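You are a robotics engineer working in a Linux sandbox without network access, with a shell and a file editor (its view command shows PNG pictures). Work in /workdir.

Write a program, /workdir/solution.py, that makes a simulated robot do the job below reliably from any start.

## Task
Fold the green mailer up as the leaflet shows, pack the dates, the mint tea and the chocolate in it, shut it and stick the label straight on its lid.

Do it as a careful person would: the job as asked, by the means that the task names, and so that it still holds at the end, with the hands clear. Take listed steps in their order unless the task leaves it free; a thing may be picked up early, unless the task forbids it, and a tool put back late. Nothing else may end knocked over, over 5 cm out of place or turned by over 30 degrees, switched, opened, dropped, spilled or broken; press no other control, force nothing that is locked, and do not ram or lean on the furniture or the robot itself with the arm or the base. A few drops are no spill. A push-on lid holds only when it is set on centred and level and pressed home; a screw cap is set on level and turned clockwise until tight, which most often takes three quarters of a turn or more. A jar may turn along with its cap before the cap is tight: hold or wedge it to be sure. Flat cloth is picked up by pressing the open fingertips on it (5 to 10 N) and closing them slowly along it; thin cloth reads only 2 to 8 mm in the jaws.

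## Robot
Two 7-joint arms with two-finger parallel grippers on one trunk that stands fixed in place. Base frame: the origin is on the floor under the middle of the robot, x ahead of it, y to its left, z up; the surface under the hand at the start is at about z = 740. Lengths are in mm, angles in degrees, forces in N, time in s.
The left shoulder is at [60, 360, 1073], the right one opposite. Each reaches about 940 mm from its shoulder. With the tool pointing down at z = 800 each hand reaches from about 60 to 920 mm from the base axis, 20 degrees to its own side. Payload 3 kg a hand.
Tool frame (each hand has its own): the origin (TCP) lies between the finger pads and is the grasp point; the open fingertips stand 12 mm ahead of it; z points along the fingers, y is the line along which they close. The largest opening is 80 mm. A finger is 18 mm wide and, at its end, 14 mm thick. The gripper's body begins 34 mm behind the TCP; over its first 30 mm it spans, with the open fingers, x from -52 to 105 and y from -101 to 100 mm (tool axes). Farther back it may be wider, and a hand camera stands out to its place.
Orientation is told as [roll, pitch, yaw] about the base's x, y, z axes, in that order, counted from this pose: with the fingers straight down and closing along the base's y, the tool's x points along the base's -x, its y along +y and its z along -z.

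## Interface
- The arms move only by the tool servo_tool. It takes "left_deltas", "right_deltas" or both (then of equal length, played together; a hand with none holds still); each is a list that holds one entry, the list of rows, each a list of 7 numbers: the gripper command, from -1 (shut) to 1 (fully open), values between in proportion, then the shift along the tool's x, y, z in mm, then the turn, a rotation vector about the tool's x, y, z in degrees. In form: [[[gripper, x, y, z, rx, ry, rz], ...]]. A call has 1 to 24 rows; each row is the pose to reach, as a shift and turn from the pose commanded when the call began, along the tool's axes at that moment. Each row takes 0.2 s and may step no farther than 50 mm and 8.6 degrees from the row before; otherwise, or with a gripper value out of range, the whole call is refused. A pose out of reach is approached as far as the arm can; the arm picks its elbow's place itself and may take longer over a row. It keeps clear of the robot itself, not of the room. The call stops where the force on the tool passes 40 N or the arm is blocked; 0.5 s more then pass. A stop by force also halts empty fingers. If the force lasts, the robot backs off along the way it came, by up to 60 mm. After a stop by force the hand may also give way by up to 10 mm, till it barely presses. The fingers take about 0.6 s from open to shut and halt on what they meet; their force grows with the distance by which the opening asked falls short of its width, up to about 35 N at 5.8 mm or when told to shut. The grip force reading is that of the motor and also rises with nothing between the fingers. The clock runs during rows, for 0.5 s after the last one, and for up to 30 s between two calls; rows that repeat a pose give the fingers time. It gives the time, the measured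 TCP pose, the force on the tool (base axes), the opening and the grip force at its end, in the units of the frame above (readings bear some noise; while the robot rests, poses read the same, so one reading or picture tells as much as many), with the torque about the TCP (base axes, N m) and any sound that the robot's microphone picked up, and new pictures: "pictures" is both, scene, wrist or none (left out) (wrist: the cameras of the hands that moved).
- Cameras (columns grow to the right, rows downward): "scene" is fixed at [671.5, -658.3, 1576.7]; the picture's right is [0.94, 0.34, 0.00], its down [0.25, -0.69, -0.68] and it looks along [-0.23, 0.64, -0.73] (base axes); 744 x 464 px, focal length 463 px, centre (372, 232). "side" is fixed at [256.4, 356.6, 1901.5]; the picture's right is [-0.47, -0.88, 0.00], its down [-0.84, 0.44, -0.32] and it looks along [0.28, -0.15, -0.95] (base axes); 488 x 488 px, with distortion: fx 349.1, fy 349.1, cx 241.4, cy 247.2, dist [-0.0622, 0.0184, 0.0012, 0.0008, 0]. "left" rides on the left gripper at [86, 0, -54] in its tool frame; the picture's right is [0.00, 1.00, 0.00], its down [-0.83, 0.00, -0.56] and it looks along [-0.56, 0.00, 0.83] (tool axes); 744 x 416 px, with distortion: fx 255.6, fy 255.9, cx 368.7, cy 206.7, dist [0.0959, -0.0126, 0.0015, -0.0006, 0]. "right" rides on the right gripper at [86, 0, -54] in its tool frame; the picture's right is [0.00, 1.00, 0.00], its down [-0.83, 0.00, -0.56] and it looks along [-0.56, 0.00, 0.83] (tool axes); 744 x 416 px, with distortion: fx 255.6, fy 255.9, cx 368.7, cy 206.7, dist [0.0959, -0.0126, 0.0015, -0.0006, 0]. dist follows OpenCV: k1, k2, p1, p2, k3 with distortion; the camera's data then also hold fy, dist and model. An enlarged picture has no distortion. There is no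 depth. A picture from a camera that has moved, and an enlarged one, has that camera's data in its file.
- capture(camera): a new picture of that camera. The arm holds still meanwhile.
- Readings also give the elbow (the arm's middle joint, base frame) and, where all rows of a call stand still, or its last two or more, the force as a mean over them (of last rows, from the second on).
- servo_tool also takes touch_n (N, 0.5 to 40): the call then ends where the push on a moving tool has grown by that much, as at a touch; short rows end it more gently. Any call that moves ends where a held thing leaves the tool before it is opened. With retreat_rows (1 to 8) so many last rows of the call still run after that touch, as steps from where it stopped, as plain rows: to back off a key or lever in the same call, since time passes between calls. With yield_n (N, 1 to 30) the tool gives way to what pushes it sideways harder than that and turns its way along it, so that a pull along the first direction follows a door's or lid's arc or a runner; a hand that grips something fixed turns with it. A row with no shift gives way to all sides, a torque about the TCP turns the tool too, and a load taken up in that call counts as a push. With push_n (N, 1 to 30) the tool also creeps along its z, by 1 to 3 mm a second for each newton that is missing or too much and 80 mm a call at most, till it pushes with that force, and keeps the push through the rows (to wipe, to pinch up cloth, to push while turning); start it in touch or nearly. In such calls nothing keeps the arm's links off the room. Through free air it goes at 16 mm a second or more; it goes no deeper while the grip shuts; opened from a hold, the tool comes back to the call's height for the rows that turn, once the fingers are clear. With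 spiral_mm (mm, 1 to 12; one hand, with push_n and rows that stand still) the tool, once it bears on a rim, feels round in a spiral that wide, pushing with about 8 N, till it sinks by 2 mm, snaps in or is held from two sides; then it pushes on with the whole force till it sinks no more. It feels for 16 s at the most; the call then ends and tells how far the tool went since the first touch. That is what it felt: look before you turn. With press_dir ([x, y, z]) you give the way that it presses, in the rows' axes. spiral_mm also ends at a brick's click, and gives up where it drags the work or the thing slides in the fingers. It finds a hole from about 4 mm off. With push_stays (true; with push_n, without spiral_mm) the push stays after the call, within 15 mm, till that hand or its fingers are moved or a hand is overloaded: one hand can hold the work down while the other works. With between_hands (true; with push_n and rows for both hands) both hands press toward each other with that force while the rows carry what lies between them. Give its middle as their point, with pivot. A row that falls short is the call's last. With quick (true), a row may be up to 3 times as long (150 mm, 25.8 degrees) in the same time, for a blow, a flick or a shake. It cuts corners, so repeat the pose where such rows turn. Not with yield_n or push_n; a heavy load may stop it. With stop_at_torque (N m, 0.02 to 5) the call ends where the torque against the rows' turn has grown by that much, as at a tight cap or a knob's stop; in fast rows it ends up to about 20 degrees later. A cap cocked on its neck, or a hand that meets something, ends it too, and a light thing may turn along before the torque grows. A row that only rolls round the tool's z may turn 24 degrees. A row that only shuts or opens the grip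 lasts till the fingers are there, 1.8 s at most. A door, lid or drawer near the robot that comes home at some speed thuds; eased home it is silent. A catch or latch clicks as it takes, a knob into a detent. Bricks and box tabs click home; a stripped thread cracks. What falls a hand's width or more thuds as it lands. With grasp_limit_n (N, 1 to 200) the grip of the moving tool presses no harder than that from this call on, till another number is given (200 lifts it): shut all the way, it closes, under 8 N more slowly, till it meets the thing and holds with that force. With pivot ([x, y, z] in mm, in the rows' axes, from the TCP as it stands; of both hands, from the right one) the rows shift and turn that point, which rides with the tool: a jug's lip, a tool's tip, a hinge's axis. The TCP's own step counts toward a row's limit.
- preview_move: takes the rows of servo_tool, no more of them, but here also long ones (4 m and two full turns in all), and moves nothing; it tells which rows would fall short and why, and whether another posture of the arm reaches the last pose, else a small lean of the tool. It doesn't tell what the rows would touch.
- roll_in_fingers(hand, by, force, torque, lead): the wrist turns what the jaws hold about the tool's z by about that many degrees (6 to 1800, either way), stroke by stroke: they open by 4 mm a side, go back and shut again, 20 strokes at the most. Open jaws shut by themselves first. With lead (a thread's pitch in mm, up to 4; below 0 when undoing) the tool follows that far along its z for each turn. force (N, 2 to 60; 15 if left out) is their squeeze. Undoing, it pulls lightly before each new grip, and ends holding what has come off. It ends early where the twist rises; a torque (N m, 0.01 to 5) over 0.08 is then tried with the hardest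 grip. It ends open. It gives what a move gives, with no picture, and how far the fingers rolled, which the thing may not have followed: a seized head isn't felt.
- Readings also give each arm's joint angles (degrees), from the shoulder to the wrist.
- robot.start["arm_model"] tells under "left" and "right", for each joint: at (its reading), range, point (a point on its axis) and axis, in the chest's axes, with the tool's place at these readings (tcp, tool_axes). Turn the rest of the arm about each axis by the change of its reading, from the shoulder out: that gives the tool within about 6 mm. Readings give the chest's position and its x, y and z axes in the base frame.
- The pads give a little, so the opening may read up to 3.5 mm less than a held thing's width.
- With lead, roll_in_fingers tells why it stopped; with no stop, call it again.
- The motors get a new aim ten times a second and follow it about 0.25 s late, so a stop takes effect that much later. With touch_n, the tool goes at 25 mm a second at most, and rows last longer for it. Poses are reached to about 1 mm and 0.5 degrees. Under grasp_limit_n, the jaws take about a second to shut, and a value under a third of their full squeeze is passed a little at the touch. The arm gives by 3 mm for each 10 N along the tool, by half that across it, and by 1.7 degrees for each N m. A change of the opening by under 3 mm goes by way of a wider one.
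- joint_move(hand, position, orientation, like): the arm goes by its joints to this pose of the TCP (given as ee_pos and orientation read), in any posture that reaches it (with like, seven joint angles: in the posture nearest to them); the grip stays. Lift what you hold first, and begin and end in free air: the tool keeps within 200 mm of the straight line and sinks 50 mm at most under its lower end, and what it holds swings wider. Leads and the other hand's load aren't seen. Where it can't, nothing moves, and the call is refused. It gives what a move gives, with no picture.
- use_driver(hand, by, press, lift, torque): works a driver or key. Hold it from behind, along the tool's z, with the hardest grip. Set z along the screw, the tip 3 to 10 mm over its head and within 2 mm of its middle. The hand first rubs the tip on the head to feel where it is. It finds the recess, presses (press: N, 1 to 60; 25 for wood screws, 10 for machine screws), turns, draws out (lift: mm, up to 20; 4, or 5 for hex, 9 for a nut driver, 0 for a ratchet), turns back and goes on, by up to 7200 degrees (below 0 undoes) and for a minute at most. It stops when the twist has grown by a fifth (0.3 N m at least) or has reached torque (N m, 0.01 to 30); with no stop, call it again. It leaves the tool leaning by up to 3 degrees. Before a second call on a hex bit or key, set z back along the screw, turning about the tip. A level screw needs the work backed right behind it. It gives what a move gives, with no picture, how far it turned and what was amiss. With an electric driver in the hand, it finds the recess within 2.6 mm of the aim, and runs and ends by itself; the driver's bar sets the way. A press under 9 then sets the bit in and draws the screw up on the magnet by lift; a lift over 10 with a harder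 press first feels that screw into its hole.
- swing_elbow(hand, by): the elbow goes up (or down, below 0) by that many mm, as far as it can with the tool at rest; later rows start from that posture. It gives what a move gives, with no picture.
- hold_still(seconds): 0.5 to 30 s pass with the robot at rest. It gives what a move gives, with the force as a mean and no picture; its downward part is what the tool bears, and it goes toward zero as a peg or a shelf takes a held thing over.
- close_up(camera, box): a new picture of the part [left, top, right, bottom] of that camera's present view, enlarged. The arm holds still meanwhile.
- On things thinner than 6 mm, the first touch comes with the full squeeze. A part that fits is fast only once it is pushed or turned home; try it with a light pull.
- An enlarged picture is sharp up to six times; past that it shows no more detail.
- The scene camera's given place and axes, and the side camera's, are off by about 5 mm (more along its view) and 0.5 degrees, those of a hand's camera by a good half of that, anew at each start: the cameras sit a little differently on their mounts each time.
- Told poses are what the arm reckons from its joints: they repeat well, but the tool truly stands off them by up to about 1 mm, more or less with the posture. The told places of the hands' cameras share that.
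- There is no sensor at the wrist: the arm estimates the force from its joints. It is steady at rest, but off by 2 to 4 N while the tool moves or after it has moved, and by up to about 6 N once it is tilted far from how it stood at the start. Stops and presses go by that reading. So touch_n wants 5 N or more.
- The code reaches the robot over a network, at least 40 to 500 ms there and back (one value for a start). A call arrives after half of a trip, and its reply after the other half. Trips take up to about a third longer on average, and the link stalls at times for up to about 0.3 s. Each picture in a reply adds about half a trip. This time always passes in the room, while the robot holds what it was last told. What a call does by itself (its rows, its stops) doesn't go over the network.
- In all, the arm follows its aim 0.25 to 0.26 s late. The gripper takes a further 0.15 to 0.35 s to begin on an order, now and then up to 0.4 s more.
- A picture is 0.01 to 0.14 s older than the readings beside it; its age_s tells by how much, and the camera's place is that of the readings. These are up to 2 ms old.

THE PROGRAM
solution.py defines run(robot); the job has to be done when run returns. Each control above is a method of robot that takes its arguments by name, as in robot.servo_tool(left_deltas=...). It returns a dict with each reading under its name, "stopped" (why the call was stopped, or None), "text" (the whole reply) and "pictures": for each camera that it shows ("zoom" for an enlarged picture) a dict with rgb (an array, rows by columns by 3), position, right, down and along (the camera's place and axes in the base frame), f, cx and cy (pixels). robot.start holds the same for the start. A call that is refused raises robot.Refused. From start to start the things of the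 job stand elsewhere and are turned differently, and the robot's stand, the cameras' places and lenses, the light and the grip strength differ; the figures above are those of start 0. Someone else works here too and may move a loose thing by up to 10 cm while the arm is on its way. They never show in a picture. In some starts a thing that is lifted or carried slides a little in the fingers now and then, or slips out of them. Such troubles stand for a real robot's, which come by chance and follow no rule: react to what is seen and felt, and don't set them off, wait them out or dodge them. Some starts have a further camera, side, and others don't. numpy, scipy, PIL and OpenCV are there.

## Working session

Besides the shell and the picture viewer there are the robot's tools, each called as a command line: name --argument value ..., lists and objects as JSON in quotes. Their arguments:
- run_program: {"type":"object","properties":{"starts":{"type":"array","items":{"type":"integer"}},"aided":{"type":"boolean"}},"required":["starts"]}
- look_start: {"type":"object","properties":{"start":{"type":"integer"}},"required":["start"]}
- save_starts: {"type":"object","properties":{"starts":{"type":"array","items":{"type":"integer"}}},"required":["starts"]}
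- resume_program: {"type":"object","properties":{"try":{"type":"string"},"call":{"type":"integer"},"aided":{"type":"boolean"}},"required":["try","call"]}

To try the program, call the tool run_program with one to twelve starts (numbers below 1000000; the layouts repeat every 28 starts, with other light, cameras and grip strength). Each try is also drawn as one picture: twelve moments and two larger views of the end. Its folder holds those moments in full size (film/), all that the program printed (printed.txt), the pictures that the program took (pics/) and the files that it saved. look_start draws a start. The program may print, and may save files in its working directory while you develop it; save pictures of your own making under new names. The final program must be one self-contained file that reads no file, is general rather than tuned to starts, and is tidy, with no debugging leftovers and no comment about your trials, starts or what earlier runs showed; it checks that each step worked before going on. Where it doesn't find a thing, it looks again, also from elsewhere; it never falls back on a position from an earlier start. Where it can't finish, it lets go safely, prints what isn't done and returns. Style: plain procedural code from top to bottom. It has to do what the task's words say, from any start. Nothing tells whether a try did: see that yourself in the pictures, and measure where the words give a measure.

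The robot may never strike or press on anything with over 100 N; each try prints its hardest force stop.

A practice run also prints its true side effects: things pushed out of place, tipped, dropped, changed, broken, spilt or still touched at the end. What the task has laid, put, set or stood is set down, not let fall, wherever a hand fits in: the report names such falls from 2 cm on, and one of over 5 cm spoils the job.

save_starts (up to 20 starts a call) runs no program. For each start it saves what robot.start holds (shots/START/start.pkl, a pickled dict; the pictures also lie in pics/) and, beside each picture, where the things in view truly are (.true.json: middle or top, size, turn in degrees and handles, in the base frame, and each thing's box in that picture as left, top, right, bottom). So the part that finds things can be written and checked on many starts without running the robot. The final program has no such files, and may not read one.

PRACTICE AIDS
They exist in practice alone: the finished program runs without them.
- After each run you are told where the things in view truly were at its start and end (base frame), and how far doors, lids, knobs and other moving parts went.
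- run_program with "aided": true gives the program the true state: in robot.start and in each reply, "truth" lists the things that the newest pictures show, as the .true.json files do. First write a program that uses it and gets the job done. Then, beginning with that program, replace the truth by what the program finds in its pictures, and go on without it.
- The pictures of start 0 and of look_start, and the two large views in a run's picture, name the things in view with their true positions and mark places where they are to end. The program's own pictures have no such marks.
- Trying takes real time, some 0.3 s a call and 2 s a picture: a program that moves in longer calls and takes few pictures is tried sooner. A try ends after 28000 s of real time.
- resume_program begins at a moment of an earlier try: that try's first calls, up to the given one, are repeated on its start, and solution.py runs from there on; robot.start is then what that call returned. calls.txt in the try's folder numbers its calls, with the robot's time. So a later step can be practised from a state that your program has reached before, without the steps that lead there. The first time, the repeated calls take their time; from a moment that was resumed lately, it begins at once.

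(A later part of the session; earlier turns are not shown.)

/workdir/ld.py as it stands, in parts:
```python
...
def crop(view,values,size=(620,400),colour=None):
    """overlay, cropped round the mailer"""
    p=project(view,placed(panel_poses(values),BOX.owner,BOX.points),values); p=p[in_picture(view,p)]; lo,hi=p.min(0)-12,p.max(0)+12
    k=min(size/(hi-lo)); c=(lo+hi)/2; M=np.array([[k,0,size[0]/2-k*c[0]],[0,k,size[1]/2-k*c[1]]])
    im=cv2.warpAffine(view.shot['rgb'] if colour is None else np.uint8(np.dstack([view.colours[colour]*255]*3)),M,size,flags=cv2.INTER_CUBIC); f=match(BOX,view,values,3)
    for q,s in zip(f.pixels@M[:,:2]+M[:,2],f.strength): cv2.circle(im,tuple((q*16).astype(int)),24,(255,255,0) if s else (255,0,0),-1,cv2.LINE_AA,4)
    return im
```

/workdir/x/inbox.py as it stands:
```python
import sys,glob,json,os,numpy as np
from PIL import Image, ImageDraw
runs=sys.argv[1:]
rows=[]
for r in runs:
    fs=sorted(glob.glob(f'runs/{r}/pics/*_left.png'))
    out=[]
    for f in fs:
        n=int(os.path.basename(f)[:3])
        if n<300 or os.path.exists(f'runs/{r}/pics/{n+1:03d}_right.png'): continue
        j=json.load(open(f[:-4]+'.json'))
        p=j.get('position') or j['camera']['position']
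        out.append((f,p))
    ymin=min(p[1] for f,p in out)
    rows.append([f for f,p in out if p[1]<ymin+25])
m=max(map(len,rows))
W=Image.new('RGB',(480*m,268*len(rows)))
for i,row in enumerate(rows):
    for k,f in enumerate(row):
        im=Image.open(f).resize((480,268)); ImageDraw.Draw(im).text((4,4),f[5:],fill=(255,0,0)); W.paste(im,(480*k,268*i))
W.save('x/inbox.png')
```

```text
truly, at the start (base frame, mm): green mailer middle [606.0, 13.0, 741.0], turned 64.0 degrees; dates middle [530.0, 392.0, 757.0], turned 173.0 degrees; green mailer inside top [603.0, 15.0, 743.0], turned 64.0 degrees; mint tea middle [540.0, 476.0, 757.0], turned 173.0 degrees; chocolate middle [551.0, 561.0, 757.0], turned 173.0 degrees; label middle [431.0, -315.0, 815.0], turned -81.0 degrees; green mailer left back ear middle [474.0, -59.0, 741.0], turned to 0.0 degrees (shut 90.0, open 0.0); beige work board middle [540.0, 476.0, 744.0], turned 173.0 degrees; green mailer left lid wing middle [398.0, -17.0, 741.0], turned to 0.0 degrees (shut 90.0, open 0.0); green mailer left outer wall middle [545.0, -113.0, 741.0], turned to -0.0 degrees (shut 90.0, open 0.0); green mailer back wall middle [527.0, 52.0, 741.0], turned to -0.0 degrees (shut 90.0, open 0.0); green mailer left wall top middle [527.0, -149.0, 741.0], turned to 0.0 degrees (shut 90.0, open 0.0); green mailer lid middle [449.0, 90.0, 741.0], turned to -0.0 degrees (shut 90.0, open 0.0); green mailer right lid wing middle [503.0, 196.0, 741.0], turned to 0.0 degrees (shut 90.0, open 0.0); green mailer left inner wall middle [510.0, -183.0, 741.0], turned to 0.0 degrees (shut 90.0, open 0.0); green mailer left front ear middle [630.0, -135.0, 741.0], turned to -0.0 degrees (shut 90.0, open 0.0)
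truly, at the end (base frame, mm): green mailer middle [425.0, 24.0, 741.0], turned -86.0 degrees; dates middle [430.0, 28.0, 751.0], turned 95.0 degrees; green mailer inside top [429.0, 24.0, 743.0], turned -86.0 degrees; mint tea middle [430.0, 24.0, 767.0], turned 94.0 degrees; chocolate middle [430.0, 22.0, 783.0], turned 95.0 degrees; label middle [425.0, 8.0, 814.0], turned -84.0 degrees; green mailer right wall top middle [433.0, -76.0, 814.0], turned to 94.3 degrees (shut 90.0, open 0.0); green mailer left wall top middle [417.0, 124.0, 815.0], turned to 85.5 degrees (shut 90.0, open 0.0); green mailer right outer wall middle [433.0, -79.0, 778.0], turned to 89.7 degrees (shut 90.0, open 0.0); green mailer left outer wall middle [417.0, 127.0, 778.0], turned to 89.6 degrees (shut 90.0, open 0.0); green mailer right lid wing middle [435.0, -66.0, 785.0], turned to 93.4 degrees (shut 90.0, open 0.0); green mailer right front ear middle [401.0, -78.0, 778.0], turned to 89.4 degrees (shut 90.0, open 0.0); green mailer left lid wing middle [421.0, 113.0, 786.0], turned to 95.5 degrees (shut 90.0, open 0.0); green mailer right inner wall middle [433.0, -72.0, 778.0], turned to 85.1 degrees (shut 90.0, open 0.0); green mailer left inner wall middle [418.0, 120.0, 779.0], turned to 93.9 degrees (shut 90.0, open 0.0); green mailer left front ear middle [386.0, 121.0, 778.0], turned to 89.4 degrees (shut 90.0, open 0.0)
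truly, parts that move: green mailer left back ear turns from 90 (shut) to 0 (open) degrees: 0 at the start, -27.8 to 147.1 on the way, 89.5 at the end; green mailer left lid wing turns from 90 (shut) to 0 (open) degrees: 0 at the start, -9.4 to 162.7 on the way, 95.5 at the end; green mailer left outer wall turns from 90 (shut) to 0 (open) degrees: -0 at the start, -0 to 90.3 on the way, 89.6 at the end; green mailer back wall turns from 90 (shut) to 0 (open) degrees: -0 at the start, -0 to 148.3 on the way, 91.1 at the end; green mailer left wall top turns from 90 (shut) to 0 (open) degrees: 0 at the start, -0.5 to 90.7 on the way, 85.5 at the end; green mailer lid turns from 90 (shut) to 0 (open) degrees: -0 at the start, -95.7 to 92.8 on the way, 91.6 at the end; green mailer right lid wing turns from 90 (shut) to 0 (open) degrees: 0 at the start, 0 to 159.5 on the way, 93.4 at the end; green mailer left inner wall turns from 90 (shut) to 0 (open) degrees: 0 at the start, -0.1 to 118.6 on the way, 93.9 at the end
The label lies 1.5 degrees off square.
The mailer is folded, packed, shut and labelled.

start 335433: the program ran to its end; ended at 1091 s after 505 calls; force stops 0; side effects: none; picture: runs/100_start335433/film.png
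truly, at the start (base frame, mm): green mailer middle [571.0, 131.0, 741.0], turned 127.0 degrees; dates middle [627.0, 370.0, 757.0], turned -166.0 degrees; green mailer inside top [568.0, 129.0, 743.0], turned 127.0 degrees; mint tea middle [607.0, 452.0, 757.0], turned -166.0 degrees; chocolate middle [587.0, 535.0, 757.0], turned -166.0 degrees; label middle [519.0, -329.0, 815.0], turned -100.0 degrees; green mailer left lid wing middle [503.0, -68.0, 741.0], turned to 0.0 degrees (shut 90.0, open 0.0); green mailer lid middle [431.0, 27.0, 741.0], turned to -0.0 degrees (shut 90.0, open 0.0); green mailer left back ear middle [575.0, -19.0, 741.0], turned to 0.0 degrees (shut 90.0, open 0.0); green mailer right inner wall middle [441.0, 307.0, 741.0], turned to 0.0 degrees (shut 90.0, open 0.0); green mailer tuck flap middle [365.0, -22.0, 741.0], turned to -0.0 degrees (shut 90.0, open 0.0); green mailer right wall top middle [464.0, 276.0, 741.0], turned to 0.0 degrees (shut 90.0, open 0.0); green mailer back wall middle [501.0, 79.0, 741.0], turned to -0.0 degrees (shut 90.0, open 0.0); beige work board middle [607.0, 452.0, 744.0], turned -166.0 degrees; green mailer right front ear middle [567.0, 281.0, 741.0], turned to -0.0 degrees (shut 90.0, open 0.0); green mailer right outer wall middle [488.0, 244.0, 741.0], turned to -0.0 degrees (shut 90.0, open 0.0)
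truly, at the end (base frame, mm): green mailer middle [458.0, 24.0, 741.0], turned -91.0 degrees; dates middle [462.0, 28.0, 751.0], turned 89.0 degrees; green mailer inside top [462.0, 24.0, 743.0], turned -91.0 degrees; chocolate middle [462.0, 23.0, 783.0], turned 90.0 degrees; label middle [455.0, 9.0, 814.0], turned -89.0 degrees; green mailer left wall top middle [459.0, 124.0, 815.0], turned to 85.0 degrees (shut 90.0, open 0.0); green mailer right wall top middle [457.0, -76.0, 814.0], turned to 94.3 degrees (shut 90.0, open 0.0); green mailer left outer wall middle [459.0, 128.0, 778.0], turned to 89.6 degrees (shut 90.0, open 0.0); green mailer right outer wall middle [457.0, -79.0, 778.0], turned to 89.6 degrees (shut 90.0, open 0.0); green mailer right front ear middle [425.0, -76.0, 778.0], turned to 89.4 degrees (shut 90.0, open 0.0); green mailer left front ear middle [427.0, 125.0, 778.0], turned to 89.4 degrees (shut 90.0, open 0.0); green mailer right lid wing middle [459.0, -66.0, 785.0], turned to 94.6 degrees (shut 90.0, open 0.0); green mailer left lid wing middle [462.0, 114.0, 785.0], turned to 94.8 degrees (shut 90.0, open 0.0); green mailer left inner wall middle [459.0, 121.0, 779.0], turned to 94.4 degrees (shut 90.0, open 0.0); green mailer right inner wall middle [457.0, -72.0, 778.0], turned to 85.1 degrees (shut 90.0, open 0.0); green mailer left back ear middle [487.0, 124.0, 776.0], turned to 89.5 degrees (shut 90.0, open 0.0)
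truly, parts that move: green mailer left lid wing turns from 90 (shut) to 0 (open) degrees: 0 at the start, -7.1 to 161.9 on the way, 94.8 at the end; green mailer lid turns from 90 (shut) to 0 (open) degrees: -0 at the start, -94.3 to 93.6 on the way, 91.6 at the end; green mailer left back ear turns from 90 (shut) to 0 (open) degrees: 0 at the start, -27.8 to 146.5 on the way, 89.5 at the end; green mailer right inner wall turns from 90 (shut) to 0 (open) degrees: 0 at the start, 0 to 109.7 on the way, 85.1 at the end; green mailer tuck flap turns from 90 (shut) to 0 (open) degrees: -0 at the start, -1.1 to 98.6 on the way, 87.9 at the end; green mailer right wall top turns from 90 (shut) to 0 (open) degrees: 0 at the start, 0 to 94.9 on the way, 94.3 at the end; green mailer back wall turns from 90 (shut) to 0 (open) degrees: -0 at the start, -0 to 148.2 on the way, 91.1 at the end; green mailer right front ear turns from 90 (shut) to 0 (open) degrees: -0 at the start, -17.5 to 151.8 on the way, 89.4 at the end
Setback in sticking the label on: the label is not where it should be
The label lies 2.2 degrees off square.
The mailer is folded, packed, shut and labelled.

start 902820: the program ran to its end; ended at 1224 s after 492 calls; force stops 0; side effects: none; picture: runs/100_start902820/film.png
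truly, at the start (base frame, mm): green mailer middle [602.0, -81.0, 741.0], turned -118.0 degrees; dates middle [563.0, 395.0, 757.0], turned 4.0 degrees; green mailer inside top [606.0, -83.0, 743.0], turned -118.0 degrees; mint tea middle [569.0, 310.0, 757.0], turned 4.0 degrees; chocolate middle [574.0, 225.0, 757.0], turned 4.0 degrees; label middle [571.0, -457.0, 815.0], turned -123.0 degrees; beige work board middle [569.0, 310.0, 744.0], turned 4.0 degrees; green mailer right wall top middle [519.0, -241.0, 741.0], turned to 0.0 degrees (shut 90.0, open 0.0); green mailer right outer wall middle [537.0, -205.0, 741.0], turned to -0.0 degrees (shut 90.0, open 0.0); green mailer right inner wall middle [501.0, -275.0, 741.0], turned to 0.0 degrees (shut 90.0, open 0.0); green mailer right front ear middle [469.0, -150.0, 741.0], turned to -0.0 degrees (shut 90.0, open 0.0); green mailer right back ear middle [622.0, -230.0, 741.0], turned to 0.0 degrees (shut 90.0, open 0.0); green mailer front wall middle [524.0, -41.0, 741.0], turned to -0.0 degrees (shut 90.0, open 0.0); green mailer left front ear middle [582.0, 68.0, 741.0], turned to -0.0 degrees (shut 90.0, open 0.0); green mailer back wall middle [680.0, -122.0, 741.0], turned to -0.0 degrees (shut 90.0, open 0.0); green mailer right lid wing middle [701.0, -267.0, 741.0], turned to 0.0 degrees (shut 90.0, open 0.0)
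truly, at the end (base frame, mm): green mailer middle [481.0, -105.0, 741.0], turned -86.0 degrees; dates middle [487.0, -100.0, 751.0], turned -86.0 degrees; green mailer inside top [485.0, -105.0, 743.0], turned -86.0 degrees; mint tea middle [486.0, -104.0, 767.0], turned -87.0 degrees; chocolate middle [486.0, -104.0, 783.0], turned -86.0 degrees; label middle [480.0, -121.0, 814.0], turned -86.0 degrees; green mailer right wall top middle [488.0, -205.0, 814.0], turned to 94.6 degrees (shut 90.0, open 0.0); green mailer left wall top middle [475.0, -5.0, 815.0], turned to 85.6 degrees (shut 90.0, open 0.0); green mailer right outer wall middle [488.0, -208.0, 778.0], turned to 89.7 degrees (shut 90.0, open 0.0); green mailer right front ear middle [456.0, -207.0, 778.0], turned to 89.4 degrees (shut 90.0, open 0.0); green mailer right lid wing middle [490.0, -194.0, 785.0], turned to 94.3 degrees (shut 90.0, open 0.0); green mailer left outer wall middle [475.0, -2.0, 778.0], turned to 89.6 degrees (shut 90.0, open 0.0); green mailer right inner wall middle [488.0, -201.0, 778.0], turned to 84.9 degrees (shut 90.0, open 0.0); green mailer left front ear middle [443.0, -7.0, 778.0], turned to 89.4 degrees (shut 90.0, open 0.0); green mailer left inner wall middle [475.0, -9.0, 779.0], turned to 93.9 degrees (shut 90.0, open 0.0); green mailer left lid wing middle [478.0, -16.0, 786.0], turned to 96.1 degrees (shut 90.0, open 0.0)
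truly, parts that move: green mailer right wall top turns from 90 (shut) to 0 (open) degrees: 0 at the start, -0.1 to 95.1 on the way, 94.6 at the end; green mailer right outer wall turns from 90 (shut) to 0 (open) degrees: -0 at the start, -0 to 90.3 on the way, 89.7 at the end; green mailer right inner wall turns from 90 (shut) to 0 (open) degrees: 0 at the start, -0.1 to 109.2 on the way, 84.9 at the end; green mailer right front ear turns from 90 (shut) to 0 (open) degrees: -0 at the start, -19.4 to 151.4 on the way, 89.4 at the end; green mailer right back ear turns from 90 (shut) to 0 (open) degrees: 0 at the start, -27.8 to 144.9 on the way, 89.5 at the end; green mailer front wall turns from 90 (shut) to 0 (open) degrees: -0 at the start, -0 to 145.1 on the way, 84.9 at the end; green mailer left front ear turns from 90 (shut) to 0 (open) degrees: -0 at the start, -19.4 to 148.5 on the way, 89.4 at the end; green mailer back wall turns from 90 (shut) to 0 (open) degrees: -0 at the start, -0 to 148.2 on the way, 91.1 at the end
The label lies 0.2 degrees off square.
The mailer is folded, packed, shut and labelled.

start 384487: the program ran to its end; ended at 1055 s after 512 calls; force stops 0; side effects: none; picture: runs/100_start384487/film.png
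truly, at the start (base frame, mm): green mailer middle [559.0, 16.0, 741.0], turned -66.0 degrees; dates middle [624.0, 380.0, 757.0], turned 151.0 degrees; green mailer inside top [562.0, 18.0, 743.0], turned -66.0 degrees; mint tea middle [665.0, 455.0, 757.0], turned 151.0 degrees; chocolate middle [707.0, 529.0, 757.0], turned 151.0 degrees; label middle [650.0, -407.0, 815.0], turned -76.0 degrees; green mailer front wall middle [479.0, -20.0, 741.0], turned to -0.0 degrees (shut 90.0, open 0.0); green mailer right front ear middle [531.0, -131.0, 741.0], turned to -0.0 degrees (shut 90.0, open 0.0); green mailer right outer wall middle [616.0, -111.0, 741.0], turned to -0.0 degrees (shut 90.0, open 0.0); green mailer left front ear middle [429.0, 92.0, 741.0], turned to -0.0 degrees (shut 90.0, open 0.0); green mailer right wall top middle [633.0, -148.0, 741.0], turned to 0.0 degrees (shut 90.0, open 0.0); green mailer back wall middle [639.0, 53.0, 741.0], turned to -0.0 degrees (shut 90.0, open 0.0); green mailer right inner wall middle [649.0, -183.0, 741.0], turned to 0.0 degrees (shut 90.0, open 0.0); green mailer right back ear middle [688.0, -60.0, 741.0], turned to 0.0 degrees (shut 90.0, open 0.0); green mailer left outer wall middle [501.0, 144.0, 741.0], turned to -0.0 degrees (shut 90.0, open 0.0); green mailer left wall top middle [484.0, 180.0, 741.0], turned to 0.0 degrees (shut 90.0, open 0.0)
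truly, at the end (base frame, mm): green mailer middle [535.0, 55.0, 741.0], turned -91.0 degrees; dates middle [540.0, 59.0, 751.0], turned 89.0 degrees; green mailer inside top [539.0, 55.0, 743.0], turned -91.0 degrees; mint tea middle [540.0, 57.0, 767.0], turned 89.0 degrees; chocolate middle [539.0, 58.0, 783.0], turned 89.0 degrees; label middle [533.0, 38.0, 814.0], turned -91.0 degrees; green mailer right wall top middle [533.0, -45.0, 814.0], turned to 94.6 degrees (shut 90.0, open 0.0); green mailer left wall top middle [537.0, 155.0, 815.0], turned to 85.5 degrees (shut 90.0, open 0.0); green mailer right outer wall middle [533.0, -48.0, 778.0], turned to 89.7 degrees (shut 90.0, open 0.0); green mailer left outer wall middle [537.0, 159.0, 778.0], turned to 89.6 degrees (shut 90.0, open 0.0); green mailer right front ear middle [501.0, -44.0, 778.0], turned to 89.4 degrees (shut 90.0, open 0.0); green mailer left front ear middle [505.0, 156.0, 778.0], turned to 89.4 degrees (shut 90.0, open 0.0); green mailer right lid wing middle [535.0, -35.0, 785.0], turned to 94.0 degrees (shut 90.0, open 0.0); green mailer left lid wing middle [539.0, 146.0, 785.0], turned to 93.5 degrees (shut 90.0, open 0.0); green mailer left inner wall middle [537.0, 152.0, 779.0], turned to 93.9 degrees (shut 90.0, open 0.0); green mailer right inner wall middle [533.0, -41.0, 778.0], turned to 84.8 degrees (shut 90.0, open 0.0)
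truly, parts that move: green mailer front wall turns from 90 (shut) to 0 (open) degrees: -0 at the start, -0 to 143.9 on the way, 84.9 at the end; green mailer right front ear turns from 90 (shut) to 0 (open) degrees: -0 at the start, -16.4 to 150.2 on the way, 89.4 at the end; green mailer right outer wall turns from 90 (shut) to 0 (open) degrees: -0 at the start, -0 to 90.4 on the way, 89.7 at the end; green mailer left front ear turns from 90 (shut) to 0 (open) degrees: -0 at the start, -16.4 to 149.6 on the way, 89.4 at the end; green mailer right wall top turns from 90 (shut) to 0 (open) degrees: 0 at the start, 0 to 95 on the way, 94.6 at the end; green mailer back wall turns from 90 (shut) to 0 (open) degrees: -0 at the start, -0 to 147.3 on the way, 91.1 at the end; green mailer right inner wall turns from 90 (shut) to 0 (open) degrees: 0 at the start, 0 to 112.3 on the way, 84.8 at the end; green mailer right back ear turns from 90 (shut) to 0 (open) degrees: 0 at the start, -26.5 to 145.3 on the way, 89.5 at the end
Setback in raising the front wall: the front stands at 8 degrees
The label lies 0.5 degrees off square.
The mailer is folded, packed, shut and labelled.

start 677714: the program ran to its end; ended at 1044 s after 496 calls; force stops 0; side effects: none; picture: runs/100_start677714/film.png
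truly, at the start (base frame, mm): green mailer middle [564.0, 95.0, 741.0], turned -60.0 degrees; dates middle [707.0, 395.0, 757.0], turned -106.0 degrees; green mailer inside top [568.0, 97.0, 743.0], turned -60.0 degrees; mint tea middle [626.0, 419.0, 757.0], turned -106.0 degrees; chocolate middle [544.0, 443.0, 757.0], turned -106.0 degrees; label middle [609.0, -311.0, 815.0], turned -73.0 degrees; green mailer right front ear middle [551.0, -54.0, 741.0], turned to -0.0 degrees (shut 90.0, open 0.0); green mailer front wall middle [488.0, 51.0, 741.0], turned to -0.0 degrees (shut 90.0, open 0.0); green mailer right outer wall middle [634.0, -26.0, 741.0], turned to -0.0 degrees (shut 90.0, open 0.0); green mailer right wall top middle [654.0, -61.0, 741.0], turned to 0.0 degrees (shut 90.0, open 0.0); green mailer right inner wall middle [674.0, -94.0, 741.0], turned to 0.0 degrees (shut 90.0, open 0.0); green mailer left front ear middle [428.0, 158.0, 741.0], turned to -0.0 degrees (shut 90.0, open 0.0); green mailer right back ear middle [701.0, 32.0, 741.0], turned to 0.0 degrees (shut 90.0, open 0.0); green mailer back wall middle [641.0, 139.0, 741.0], turned to -0.0 degrees (shut 90.0, open 0.0); green mailer left outer wall middle [494.0, 216.0, 741.0], turned to -0.0 degrees (shut 90.0, open 0.0); label feeder middle [655.0, -297.0, 777.0], turned -73.0 degrees
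truly, at the end (base frame, mm): green mailer middle [534.0, 76.0, 741.0], turned -101.0 degrees; dates middle [538.0, 78.0, 751.0], turned -102.0 degrees; green mailer inside top [538.0, 75.0, 743.0], turned -101.0 degrees; mint tea middle [537.0, 75.0, 767.0], turned -102.0 degrees; chocolate middle [536.0, 74.0, 783.0], turned -101.0 degrees; label middle [529.0, 60.0, 814.0], turned -100.0 degrees; green mailer left wall top middle [553.0, 174.0, 815.0], turned to 85.9 degrees (shut 90.0, open 0.0); green mailer right wall top middle [514.0, -23.0, 814.0], turned to 94.2 degrees (shut 90.0, open 0.0); green mailer left outer wall middle [554.0, 177.0, 778.0], turned to 89.6 degrees (shut 90.0, open 0.0); green mailer right outer wall middle [514.0, -26.0, 778.0], turned to 89.7 degrees (shut 90.0, open 0.0); green mailer left front ear middle [522.0, 180.0, 778.0], turned to 89.4 degrees (shut 90.0, open 0.0); green mailer left lid wing middle [553.0, 163.0, 785.0], turned to 94.8 degrees (shut 90.0, open 0.0); green mailer right front ear middle [483.0, -16.0, 778.0], turned to 89.4 degrees (shut 90.0, open 0.0); green mailer left inner wall middle [552.0, 170.0, 779.0], turned to 93.5 degrees (shut 90.0, open 0.0); green mailer right lid wing middle [519.0, -14.0, 785.0], turned to 92.7 degrees (shut 90.0, open 0.0); green mailer right inner wall middle [515.0, -19.0, 778.0], turned to 85.2 degrees (shut 90.0, open 0.0)
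truly, parts that move: green mailer right front ear turns from 90 (shut) to 0 (open) degrees: -0 at the start, -16.6 to 146.9 on the way, 89.4 at the end; green mailer front wall turns from 90 (shut) to 0 (open) degrees: -0 at the start, -0 to 144 on the way, 84.7 at the end; green mailer right outer wall turns from 90 (shut) to 0 (open) degrees: -0 at the start, -0 to 90.4 on the way, 89.7 at the end; green mailer right wall top turns from 90 (shut) to 0 (open) degrees: 0 at the start, 0 to 95 on the way, 94.2 at the end; green mailer right inner wall turns from 90 (shut) to 0 (open) degrees: 0 at the start, 0 to 110.5 on the way, 85.2 at the end; green mailer left front ear turns from 90 (shut) to 0 (open) degrees: -0 at the start, -16.6 to 149.6 on the way, 89.4 at the end; green mailer right back ear turns from 90 (shut) to 0 (open) degrees: 0 at the start, -26.5 to 149.7 on the way, 89.5 at the end; green mailer back wall turns from 90 (shut) to 0 (open) degrees: -0 at the start, -0 to 147.3 on the way, 91.1 at the end
The label lies 0.7 degrees off square.
The mailer is folded, packed, shut and labelled.

start 208258: the program ran to its end; ended at 1127 s after 525 calls; force stops 0; side effects: none; picture: runs/100_start208258/film.png
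truly, at the start (base frame, mm): green mailer middle [608.0, -91.0, 741.0], turned -107.0 degrees; dates middle [492.0, 386.0, 757.0], turned 58.0 degrees; green mailer inside top [612.0, -93.0, 743.0], turned -107.0 degrees; mint tea middle [564.0, 341.0, 757.0], turned 58.0 degrees; chocolate middle [636.0, 297.0, 757.0], turned 58.0 degrees; label middle [527.0, -460.0, 815.0], turned -69.0 degrees; beige work board middle [564.0, 341.0, 744.0], turned 58.0 degrees; green mailer left front ear middle [562.0, 51.0, 741.0], turned to -0.0 degrees (shut 90.0, open 0.0); green mailer left inner wall middle [674.0, 117.0, 741.0], turned to 0.0 degrees (shut 90.0, open 0.0); green mailer right front ear middle [489.0, -183.0, 741.0], turned to -0.0 degrees (shut 90.0, open 0.0); green mailer right outer wall middle [567.0, -225.0, 741.0], turned to -0.0 degrees (shut 90.0, open 0.0); green mailer front wall middle [525.0, -65.0, 741.0], turned to 0.0 degrees (shut 90.0, open 0.0); green mailer left wall top middle [662.0, 80.0, 741.0], turned to 0.0 degrees (shut 90.0, open 0.0); green mailer right wall top middle [555.0, -263.0, 741.0], turned to 0.0 degrees (shut 90.0, open 0.0); green mailer right back ear middle [654.0, -234.0, 741.0], turned to 0.0 degrees (shut 90.0, open 0.0); green mailer left outer wall middle [650.0, 42.0, 741.0], turned to -0.0 degrees (shut 90.0, open 0.0)
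truly, at the end (base frame, mm): green mailer middle [480.0, -24.0, 741.0], turned -90.0 degrees; dates middle [485.0, -18.0, 751.0], turned -90.0 degrees; green mailer inside top [484.0, -24.0, 743.0], turned -90.0 degrees; mint tea middle [485.0, -22.0, 767.0], turned 90.0 degrees; chocolate middle [485.0, -20.0, 783.0], turned 90.0 degrees; label middle [479.0, -41.0, 814.0], turned -89.0 degrees; green mailer right wall top middle [480.0, -124.0, 814.0], turned to 94.3 degrees (shut 90.0, open 0.0); green mailer left wall top middle [481.0, 76.0, 815.0], turned to 86.6 degrees (shut 90.0, open 0.0); green mailer right outer wall middle [480.0, -127.0, 778.0], turned to 89.7 degrees (shut 90.0, open 0.0); green mailer left outer wall middle [481.0, 80.0, 778.0], turned to 89.6 degrees (shut 90.0, open 0.0); green mailer right front ear middle [448.0, -124.0, 778.0], turned to 89.4 degrees (shut 90.0, open 0.0); green mailer left front ear middle [449.0, 76.0, 778.0], turned to 89.4 degrees (shut 90.0, open 0.0); green mailer right lid wing middle [482.0, -113.0, 786.0], turned to 95.6 degrees (shut 90.0, open 0.0); green mailer left lid wing middle [483.0, 66.0, 785.0], turned to 93.7 degrees (shut 90.0, open 0.0); green mailer left inner wall middle [481.0, 73.0, 779.0], turned to 92.8 degrees (shut 90.0, open 0.0); green mailer right inner wall middle [480.0, -120.0, 778.0], turned to 85.1 degrees (shut 90.0, open 0.0)
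truly, parts that move: green mailer left front ear turns from 90 (shut) to 0 (open) degrees: -0 at the start, -16.4 to 149.9 on the way, 89.4 at the end; green mailer left inner wall turns from 90 (shut) to 0 (open) degrees: 0 at the start, -0.1 to 107.9 on the way, 92.8 at the end; green mailer right front ear turns from 90 (shut) to 0 (open) degrees: -0 at the start, -16.4 to 147.1 on the way, 89.4 at the end; green mailer right outer wall turns from 90 (shut) to 0 (open) degrees: -0 at the start, -0 to 90.3 on the way, 89.7 at the end; green mailer front wall turns from 90 (shut) to 0 (open) degrees: 0 at the start, 0 to 143.9 on the way, 84.7 at the end; green mailer left wall top turns from 90 (shut) to 0 (open) degrees: 0 at the start, -0.6 to 95.4 on the way, 86.6 at the end; green mailer right wall top turns from 90 (shut) to 0 (open) degrees: 0 at the start, -0.1 to 95.2 on the way, 94.3 at the end; green mailer right back ear turns from 90 (shut) to 0 (open) degrees: 0 at the start, -27.8 to 147.5 on the way, 89.5 at the end
Setback in raising the front wall: the front stands at 3 degrees
The label lies 1.4 degrees off square.
The mailer is folded, packed, shut and labelled.

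start 217126: the program ran to its end; ended at 1036 s after 486 calls; force stops 0; side effects: none; picture: runs/100_start217126/film.png
truly, at the start (base frame, mm): green mailer middle [539.0, -32.0, 741.0], turned -76.0 degrees; dates middle [529.0, 437.0, 757.0], turned 36.0 degrees; green mailer inside top [543.0, -31.0, 743.0], turned -76.0 degrees; mint tea middle [579.0, 369.0, 757.0], turned 36.0 degrees; chocolate middle [630.0, 300.0, 757.0], turned 36.0 degrees; label middle [573.0, -436.0, 815.0], turned -73.0 degrees; green mailer left inner wall middle [485.0, 180.0, 741.0], turned to 0.0 degrees (shut 90.0, open 0.0); green mailer right front ear middle [486.0, -173.0, 741.0], turned to -0.0 degrees (shut 90.0, open 0.0); green mailer left wall top middle [494.0, 142.0, 741.0], turned to 0.0 degrees (shut 90.0, open 0.0); green mailer right outer wall middle [574.0, -168.0, 741.0], turned to -0.0 degrees (shut 90.0, open 0.0); green mailer front wall middle [454.0, -54.0, 741.0], turned to -0.0 degrees (shut 90.0, open 0.0); green mailer right wall top middle [584.0, -206.0, 741.0], turned to 0.0 degrees (shut 90.0, open 0.0); green mailer left outer wall middle [504.0, 103.0, 741.0], turned to -0.0 degrees (shut 90.0, open 0.0); green mailer right inner wall middle [593.0, -244.0, 741.0], turned to 0.0 degrees (shut 90.0, open 0.0); green mailer left front ear middle [425.0, 65.0, 741.0], turned to -0.0 degrees (shut 90.0, open 0.0); green mailer right back ear middle [653.0, -130.0, 741.0], turned to 0.0 degrees (shut 90.0, open 0.0)
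truly, at the end (base frame, mm): green mailer middle [535.0, -54.0, 741.0], turned -91.0 degrees; dates middle [540.0, -50.0, 751.0], turned -91.0 degrees; green mailer inside top [539.0, -54.0, 743.0], turned -91.0 degrees; mint tea middle [539.0, -56.0, 767.0], turned -90.0 degrees; chocolate middle [539.0, -55.0, 783.0], turned -91.0 degrees; label middle [534.0, -70.0, 814.0], turned -89.0 degrees; green mailer left wall top middle [537.0, 46.0, 815.0], turned to 85.4 degrees (shut 90.0, open 0.0); green mailer right wall top middle [534.0, -155.0, 814.0], turned to 94.5 degrees (shut 90.0, open 0.0); green mailer left outer wall middle [537.0, 49.0, 778.0], turned to 89.6 degrees (shut 90.0, open 0.0); green mailer right outer wall middle [534.0, -158.0, 778.0], turned to 89.7 degrees (shut 90.0, open 0.0); green mailer left front ear middle [505.0, 46.0, 778.0], turned to 89.4 degrees (shut 90.0, open 0.0); green mailer right front ear middle [502.0, -154.0, 778.0], turned to 89.4 degrees (shut 90.0, open 0.0); green mailer left lid wing middle [539.0, 35.0, 786.0], turned to 95.2 degrees (shut 90.0, open 0.0); green mailer right lid wing middle [537.0, -144.0, 785.0], turned to 94.2 degrees (shut 90.0, open 0.0); green mailer left inner wall middle [537.0, 42.0, 779.0], turned to 94.1 degrees (shut 90.0, open 0.0); green mailer right inner wall middle [534.0, -151.0, 778.0], turned to 84.9 degrees (shut 90.0, open 0.0)
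truly, parts that move: green mailer left inner wall turns from 90 (shut) to 0 (open) degrees: 0 at the start, -0.1 to 109.6 on the way, 94.1 at the end; green mailer right front ear turns from 90 (shut) to 0 (open) degrees: -0 at the start, -17.5 to 148.7 on the way, 89.4 at the end; green mailer left wall top turns from 90 (shut) to 0 (open) degrees: 0 at the start, -0.6 to 95.1 on the way, 85.4 at the end; green mailer right outer wall turns from 90 (shut) to 0 (open) degrees: -0 at the start, -0 to 90.4 on the way, 89.7 at the end; green mailer front wall turns from 90 (shut) to 0 (open) degrees: -0 at the start, -0 to 144.4 on the way, 84.8 at the end; green mailer right wall top turns from 90 (shut) to 0 (open) degrees: 0 at the start, 0 to 95 on the way, 94.5 at the end; green mailer left outer wall turns from 90 (shut) to 0 (open) degrees: -0 at the start, -0 to 90.1 on the way, 89.6 at the end; green mailer right inner wall turns from 90 (shut) to 0 (open) degrees: 0 at the start, 0 to 110.1 on the way, 84.9 at the end
The label lies 1.6 degrees off square.
The mailer is folded, packed, shut and labelled.
```

```bash
cd /workdir
python3 x/inbox.py 100_start422034 100_start768180 100_start335433
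python3 - <<'E'
from PIL import Image, ImageDraw
import glob
ds=sorted(glob.glob('/workdir/runs/100_*'))
W=Image.new('RGB',(4*400,3*280))
for i,d in enumerate(ds):
    f=sorted(glob.glob(d+'/pics/*_right.png'))[-1]
    im=Image.open(f).crop((344,20,744,300))
    ImageDraw.Draw(im).text((4,4),d[14:],fill=(255,0,0))
    W.paste(im,((i%4)*400,(i//4)*280))
W.save('/workdir/x/ends100.png')
fs=sorted(glob.glob('/workdir/runs/100_start335433/pics/*_right.png'))[-14:-2]
W=Image.new('RGB',(4*400,3*224))
for i,f in enumerate(fs):
    im=Image.open(f).resize((400,224)); ImageDraw.Draw(im).text((4,4),f[-14:],fill=(255,0,0)); W.paste(im,((i%4)*400,(i//4)*224))
W.save('/workdir/x/lab.png')
E
cat src/80_label.py; grep -n "def find_label" -A42 src/30_find.py
```

```text
# ---------------------------------------------------------------- the label

LABEL_Y = -15  # its place on the lid
LABEL_SWIVEL = -1.2  # held by one corner, it turns this much while it is laid
LID_TOP = HEIGHT + 2.5


def corner_pinch():
    """The tool, in the label's frame, with its pads flat on the label's near right corner."""
    return at(0, 0, 0, -90, lx=-90, frame=shift(0, -LABEL_PINCH, 0) @ turn(z=rig.slant))[0]


def take_label():
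    """Pinch the corner that stands out from the feeder; the pads tilt only the way that the label bends."""
    def reach(back, z, grip, peel=0, lift=0):
        peeled = frame @ shift(17.4, 0, lift) @ turn(y=peel)  # about the feeder's edge
        return peeled @ shift(-12.4, 0, z) @ turn(y=48) @ corner_pinch() @ shift(0, 0, -back), grip

    frame = room.places['label']
    for height, span in ((130, 130), (260, 300), (130, 130)):
        settle('right', at(40, 0, height, lx=15, grip=0 if rig.slant else 80, frame=shift(*frame[:3, 3])))
        views = [picture('right')]
        found = find_label(views, frame[:2, 3], span)
        if found is None and rig.slant:
            return  # it was taken before a setback and still clings to the lower finger
        if found is not None:
            frame = room.places['label'] = found
            if height < 200:
                break
    frame = fit_label(views, frame, (10, 10, 1, 0.01, 0.01, 10))[1]
    x, y = frame[:2, 3] - SHOULDER['right']
    rig.slant = np.clip(np.degrees(np.arctan2(y, x)) + 25 - yaw_of(frame), 45, 55)
    settle('right', at(-20, -60, 120, 0, ly=-35, grip=28, frame=shift(*frame[:3, 3])), reach(50, 30, 28), step=25)
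    frame = fit_label(views + [picture('right')], frame, (5, 5, 1, 0.01, 0.01, 3))[1]
    go('right', reach(35, 0, 28), reach(0, 0, 28), reach(0, 13.5, 28), step=4)
    go('right', *[reach(0, 13.5, 0)] * 8, reach(0, 13.5, 0, 20), reach(0, 13.5, 0, 20, 18), step=1.5, swing=4)
    go('right', reach(5, 85, 0), step=10)


def label_on_lid():
    flat = mailer() @ shift(-LABEL_PINCH, LABEL_Y, LID_TOP)
    return fit_label([picture(hand) for hand in SIDE], flat, (8, 8, 2, 2, 3, 10))


def stick_label(attempt):
    """Lay the label's far edge on the lid, pin it with the left hand and draw the right one away."""
    def held(slope, tilt, above=0):
        chord = 35 + LABEL_PINCH - 2.4 * np.radians(1.6 * max(0, tilt - slope)) ** 2
        x, z = (39, LID_TOP + above) + chord * unit(180 - slope)
        return mailer() @ shift(x, LABEL_Y, z) @ turn(y=tilt)

    def pin(z):
        return at(36, LABEL_Y + 12, z, -90, ly=20, grip=FIST)

    look()
    if attempt:
        with suppress(Setback):
            return label_on_lid()
    settle('left', at(70, 80, 170, -135, lx=18, ly=18, grip=80))
    take_label()
    grasp = corner_pinch()
    settle('right', (held(54, 48, 50) @ grasp, None), (held(54, 48, 12) @ grasp, None), step=25)
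    views = [picture('left')]
    known.update(fit(BOX, views, known, {'x': 3, 'y': 3, 'yaw': 2}))
    x, y, _, _, _, yaw = fit_label(views, held(54, 54, 12), (8, 8, 1, 2, 5, 15))[0]
    grasp = np.linalg.inv(shift(x, y, 0) @ turn(z=yaw + LABEL_SWIVEL)) @ grasp
    go('right', *[(held(*place) @ grasp, None) for place in ((54, 48, 6), (53, 48), (43, 51), (34, 55), (25, 58))], step=2)
    go('left', pin(150), pin(100), step=20)
    go('left', pin(LID_TOP + 7), step=5)
    keep_pushing('left', 10)
    go('right', by('right', grip=8), wait=4)
    go('right', by('right', x=-8, y=-32), step=2)
    park('right', by('right', y=-120, z=80))
    park('left', by('left', z=40))


def press_label(attempt):
    """Measure how the label lies, and press all of it on with the fingertips."""
    def press(x, grip):
        top = LID_TOP - (WALL_X - x) / 20  # the shut lid slopes a little into the box
        rest = [at(x, y, top + 9, grip=grip)] * (1 if grip == rig.grip['left'] else 4)
        go('left', by('left', z=12), *rest, at(x, y, top + 3.5), step=13)
        bear_down('left', 10)

    look({'lid': (79, 94)})
    (*_, skew), frame = label_on_lid()
    middle, y, _ = into(mailer(), out_of(frame, (LABEL_PINCH, 0, 0)))
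    settle('right', by('right', y=-100))
    settle('left', at(middle + 27, y, LID_TOP + 20, grip=FIST))
    for grip in (FIST, 34):
        for x in middle + np.linspace(27, -27, 5):
            press(x, grip)
    press(10, 80)
    go('left', by('left', x=-13), step=2, wait=2)  # draws the back wall upright, as it sways under the presses
    park('left', by('left', z=60))
    park('right')
    look({'lid': (79, 94)})
    require('lid', 81)
    print(f'The label lies {abs(skew):.1f} degrees off square.')

116:def find_label(views, centre, span):
117-    """The frame of the label at the feeder's height, with x away from the robot, or None."""
118-    merit, frame = find_patch(views, 'white', (LABEL_SIZE, LABEL_SIZE), [FEEDER_HEIGHT], centre, span)
119-    if merit < 0.4:
120-        return None
121-    return shift(*frame[:3, 3]) @ turn(z=wrap(yaw_of(frame), 0, 90)) @ shift(-LABEL_PINCH, 0, 0)
122-
123-
124-def fit_label(views, frame, spread):
125-    """The label's offset from the frame where it should be, and its own frame."""
126-    values = {**known, 'label': frame, **dict.fromkeys(LABEL_SHIFT, 0.0)}
127-    values = fit(LABEL, views, values, dict(zip(LABEL_SHIFT, spread)), (24, 16, 10, 6, 4, 3))
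128-    hits, counts = agreement(LABEL, views, values, 3)
129-    if hits[0] < 0.5 * max(counts[0], 40):
130-        raise Setback('the label is not where it should be')
131-    return [values[name] for name in LABEL_SHIFT], label_poses(values)[0]
132-
133-
134-def disc(radius):
135-    return cv2.getStructuringElement(cv2.MORPH_ELLIPSE, (2 * round(radius) + 1,) * 2)
136-
137-
138-def look_down(frame, x, y, z, yaw, lx, ly):
139-    """Pictures from both hands, held at mirrored poses."""
140-    move({hand: [at(x, s * y, z, -s * yaw, lx, s * ly, 80, frame=frame)] for hand, s in SIDE.items()}, wait=3)
141-    return [picture(hand) for hand in SIDE]
142-
143-
144-def survey(attempt):
145-    """Find all things, and on the flat mailer measure how the hands' cameras truly sit."""
146-    known.update(dict.fromkeys([*PANELS, *SEAT['left'], *SEAT['right']], 0.0), x=520.0, y=0.0, z=TABLE_Z, yaw=0.0)
147-    high = look_down(mailer(), -60 + 50 * attempt, 330 - 60 * attempt, 340, 0, 20, 0)
148-    high += look_down(mailer(), 20, 170, 320, 0, 5, 0)
149-    known.update(fit(BOX, high, search(high, known, 240, 180), {'x': 30, 'y': 30, 'yaw': 10}))
150-    over = shift(np.clip(known['x'], 470, 560), known['y'] / 2, TABLE_Z)
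151-    near = look_down(over, 0, 130, 230, 90, 0, 0) + look_down(over, -40, 150, 190, 0, -5, 15)
152-    spread = {'x': 30, 'y': 30, 'z': 0.5, 'yaw': 10}
153-    for hand in SIDE:
154-        spread.update(zip(SEAT[hand], (3, 3, 4, 0.4, 0.4, 0.4)))
155-    known.update(fit(BOX, high + near, known, spread, (16, 10, 6, 4, 3, 2)))
156-    for view in high + near:
157-        hits, counts = agreement(BOX, [view], known)
158-        if hits.sum() < 0.6 * counts.sum():
```

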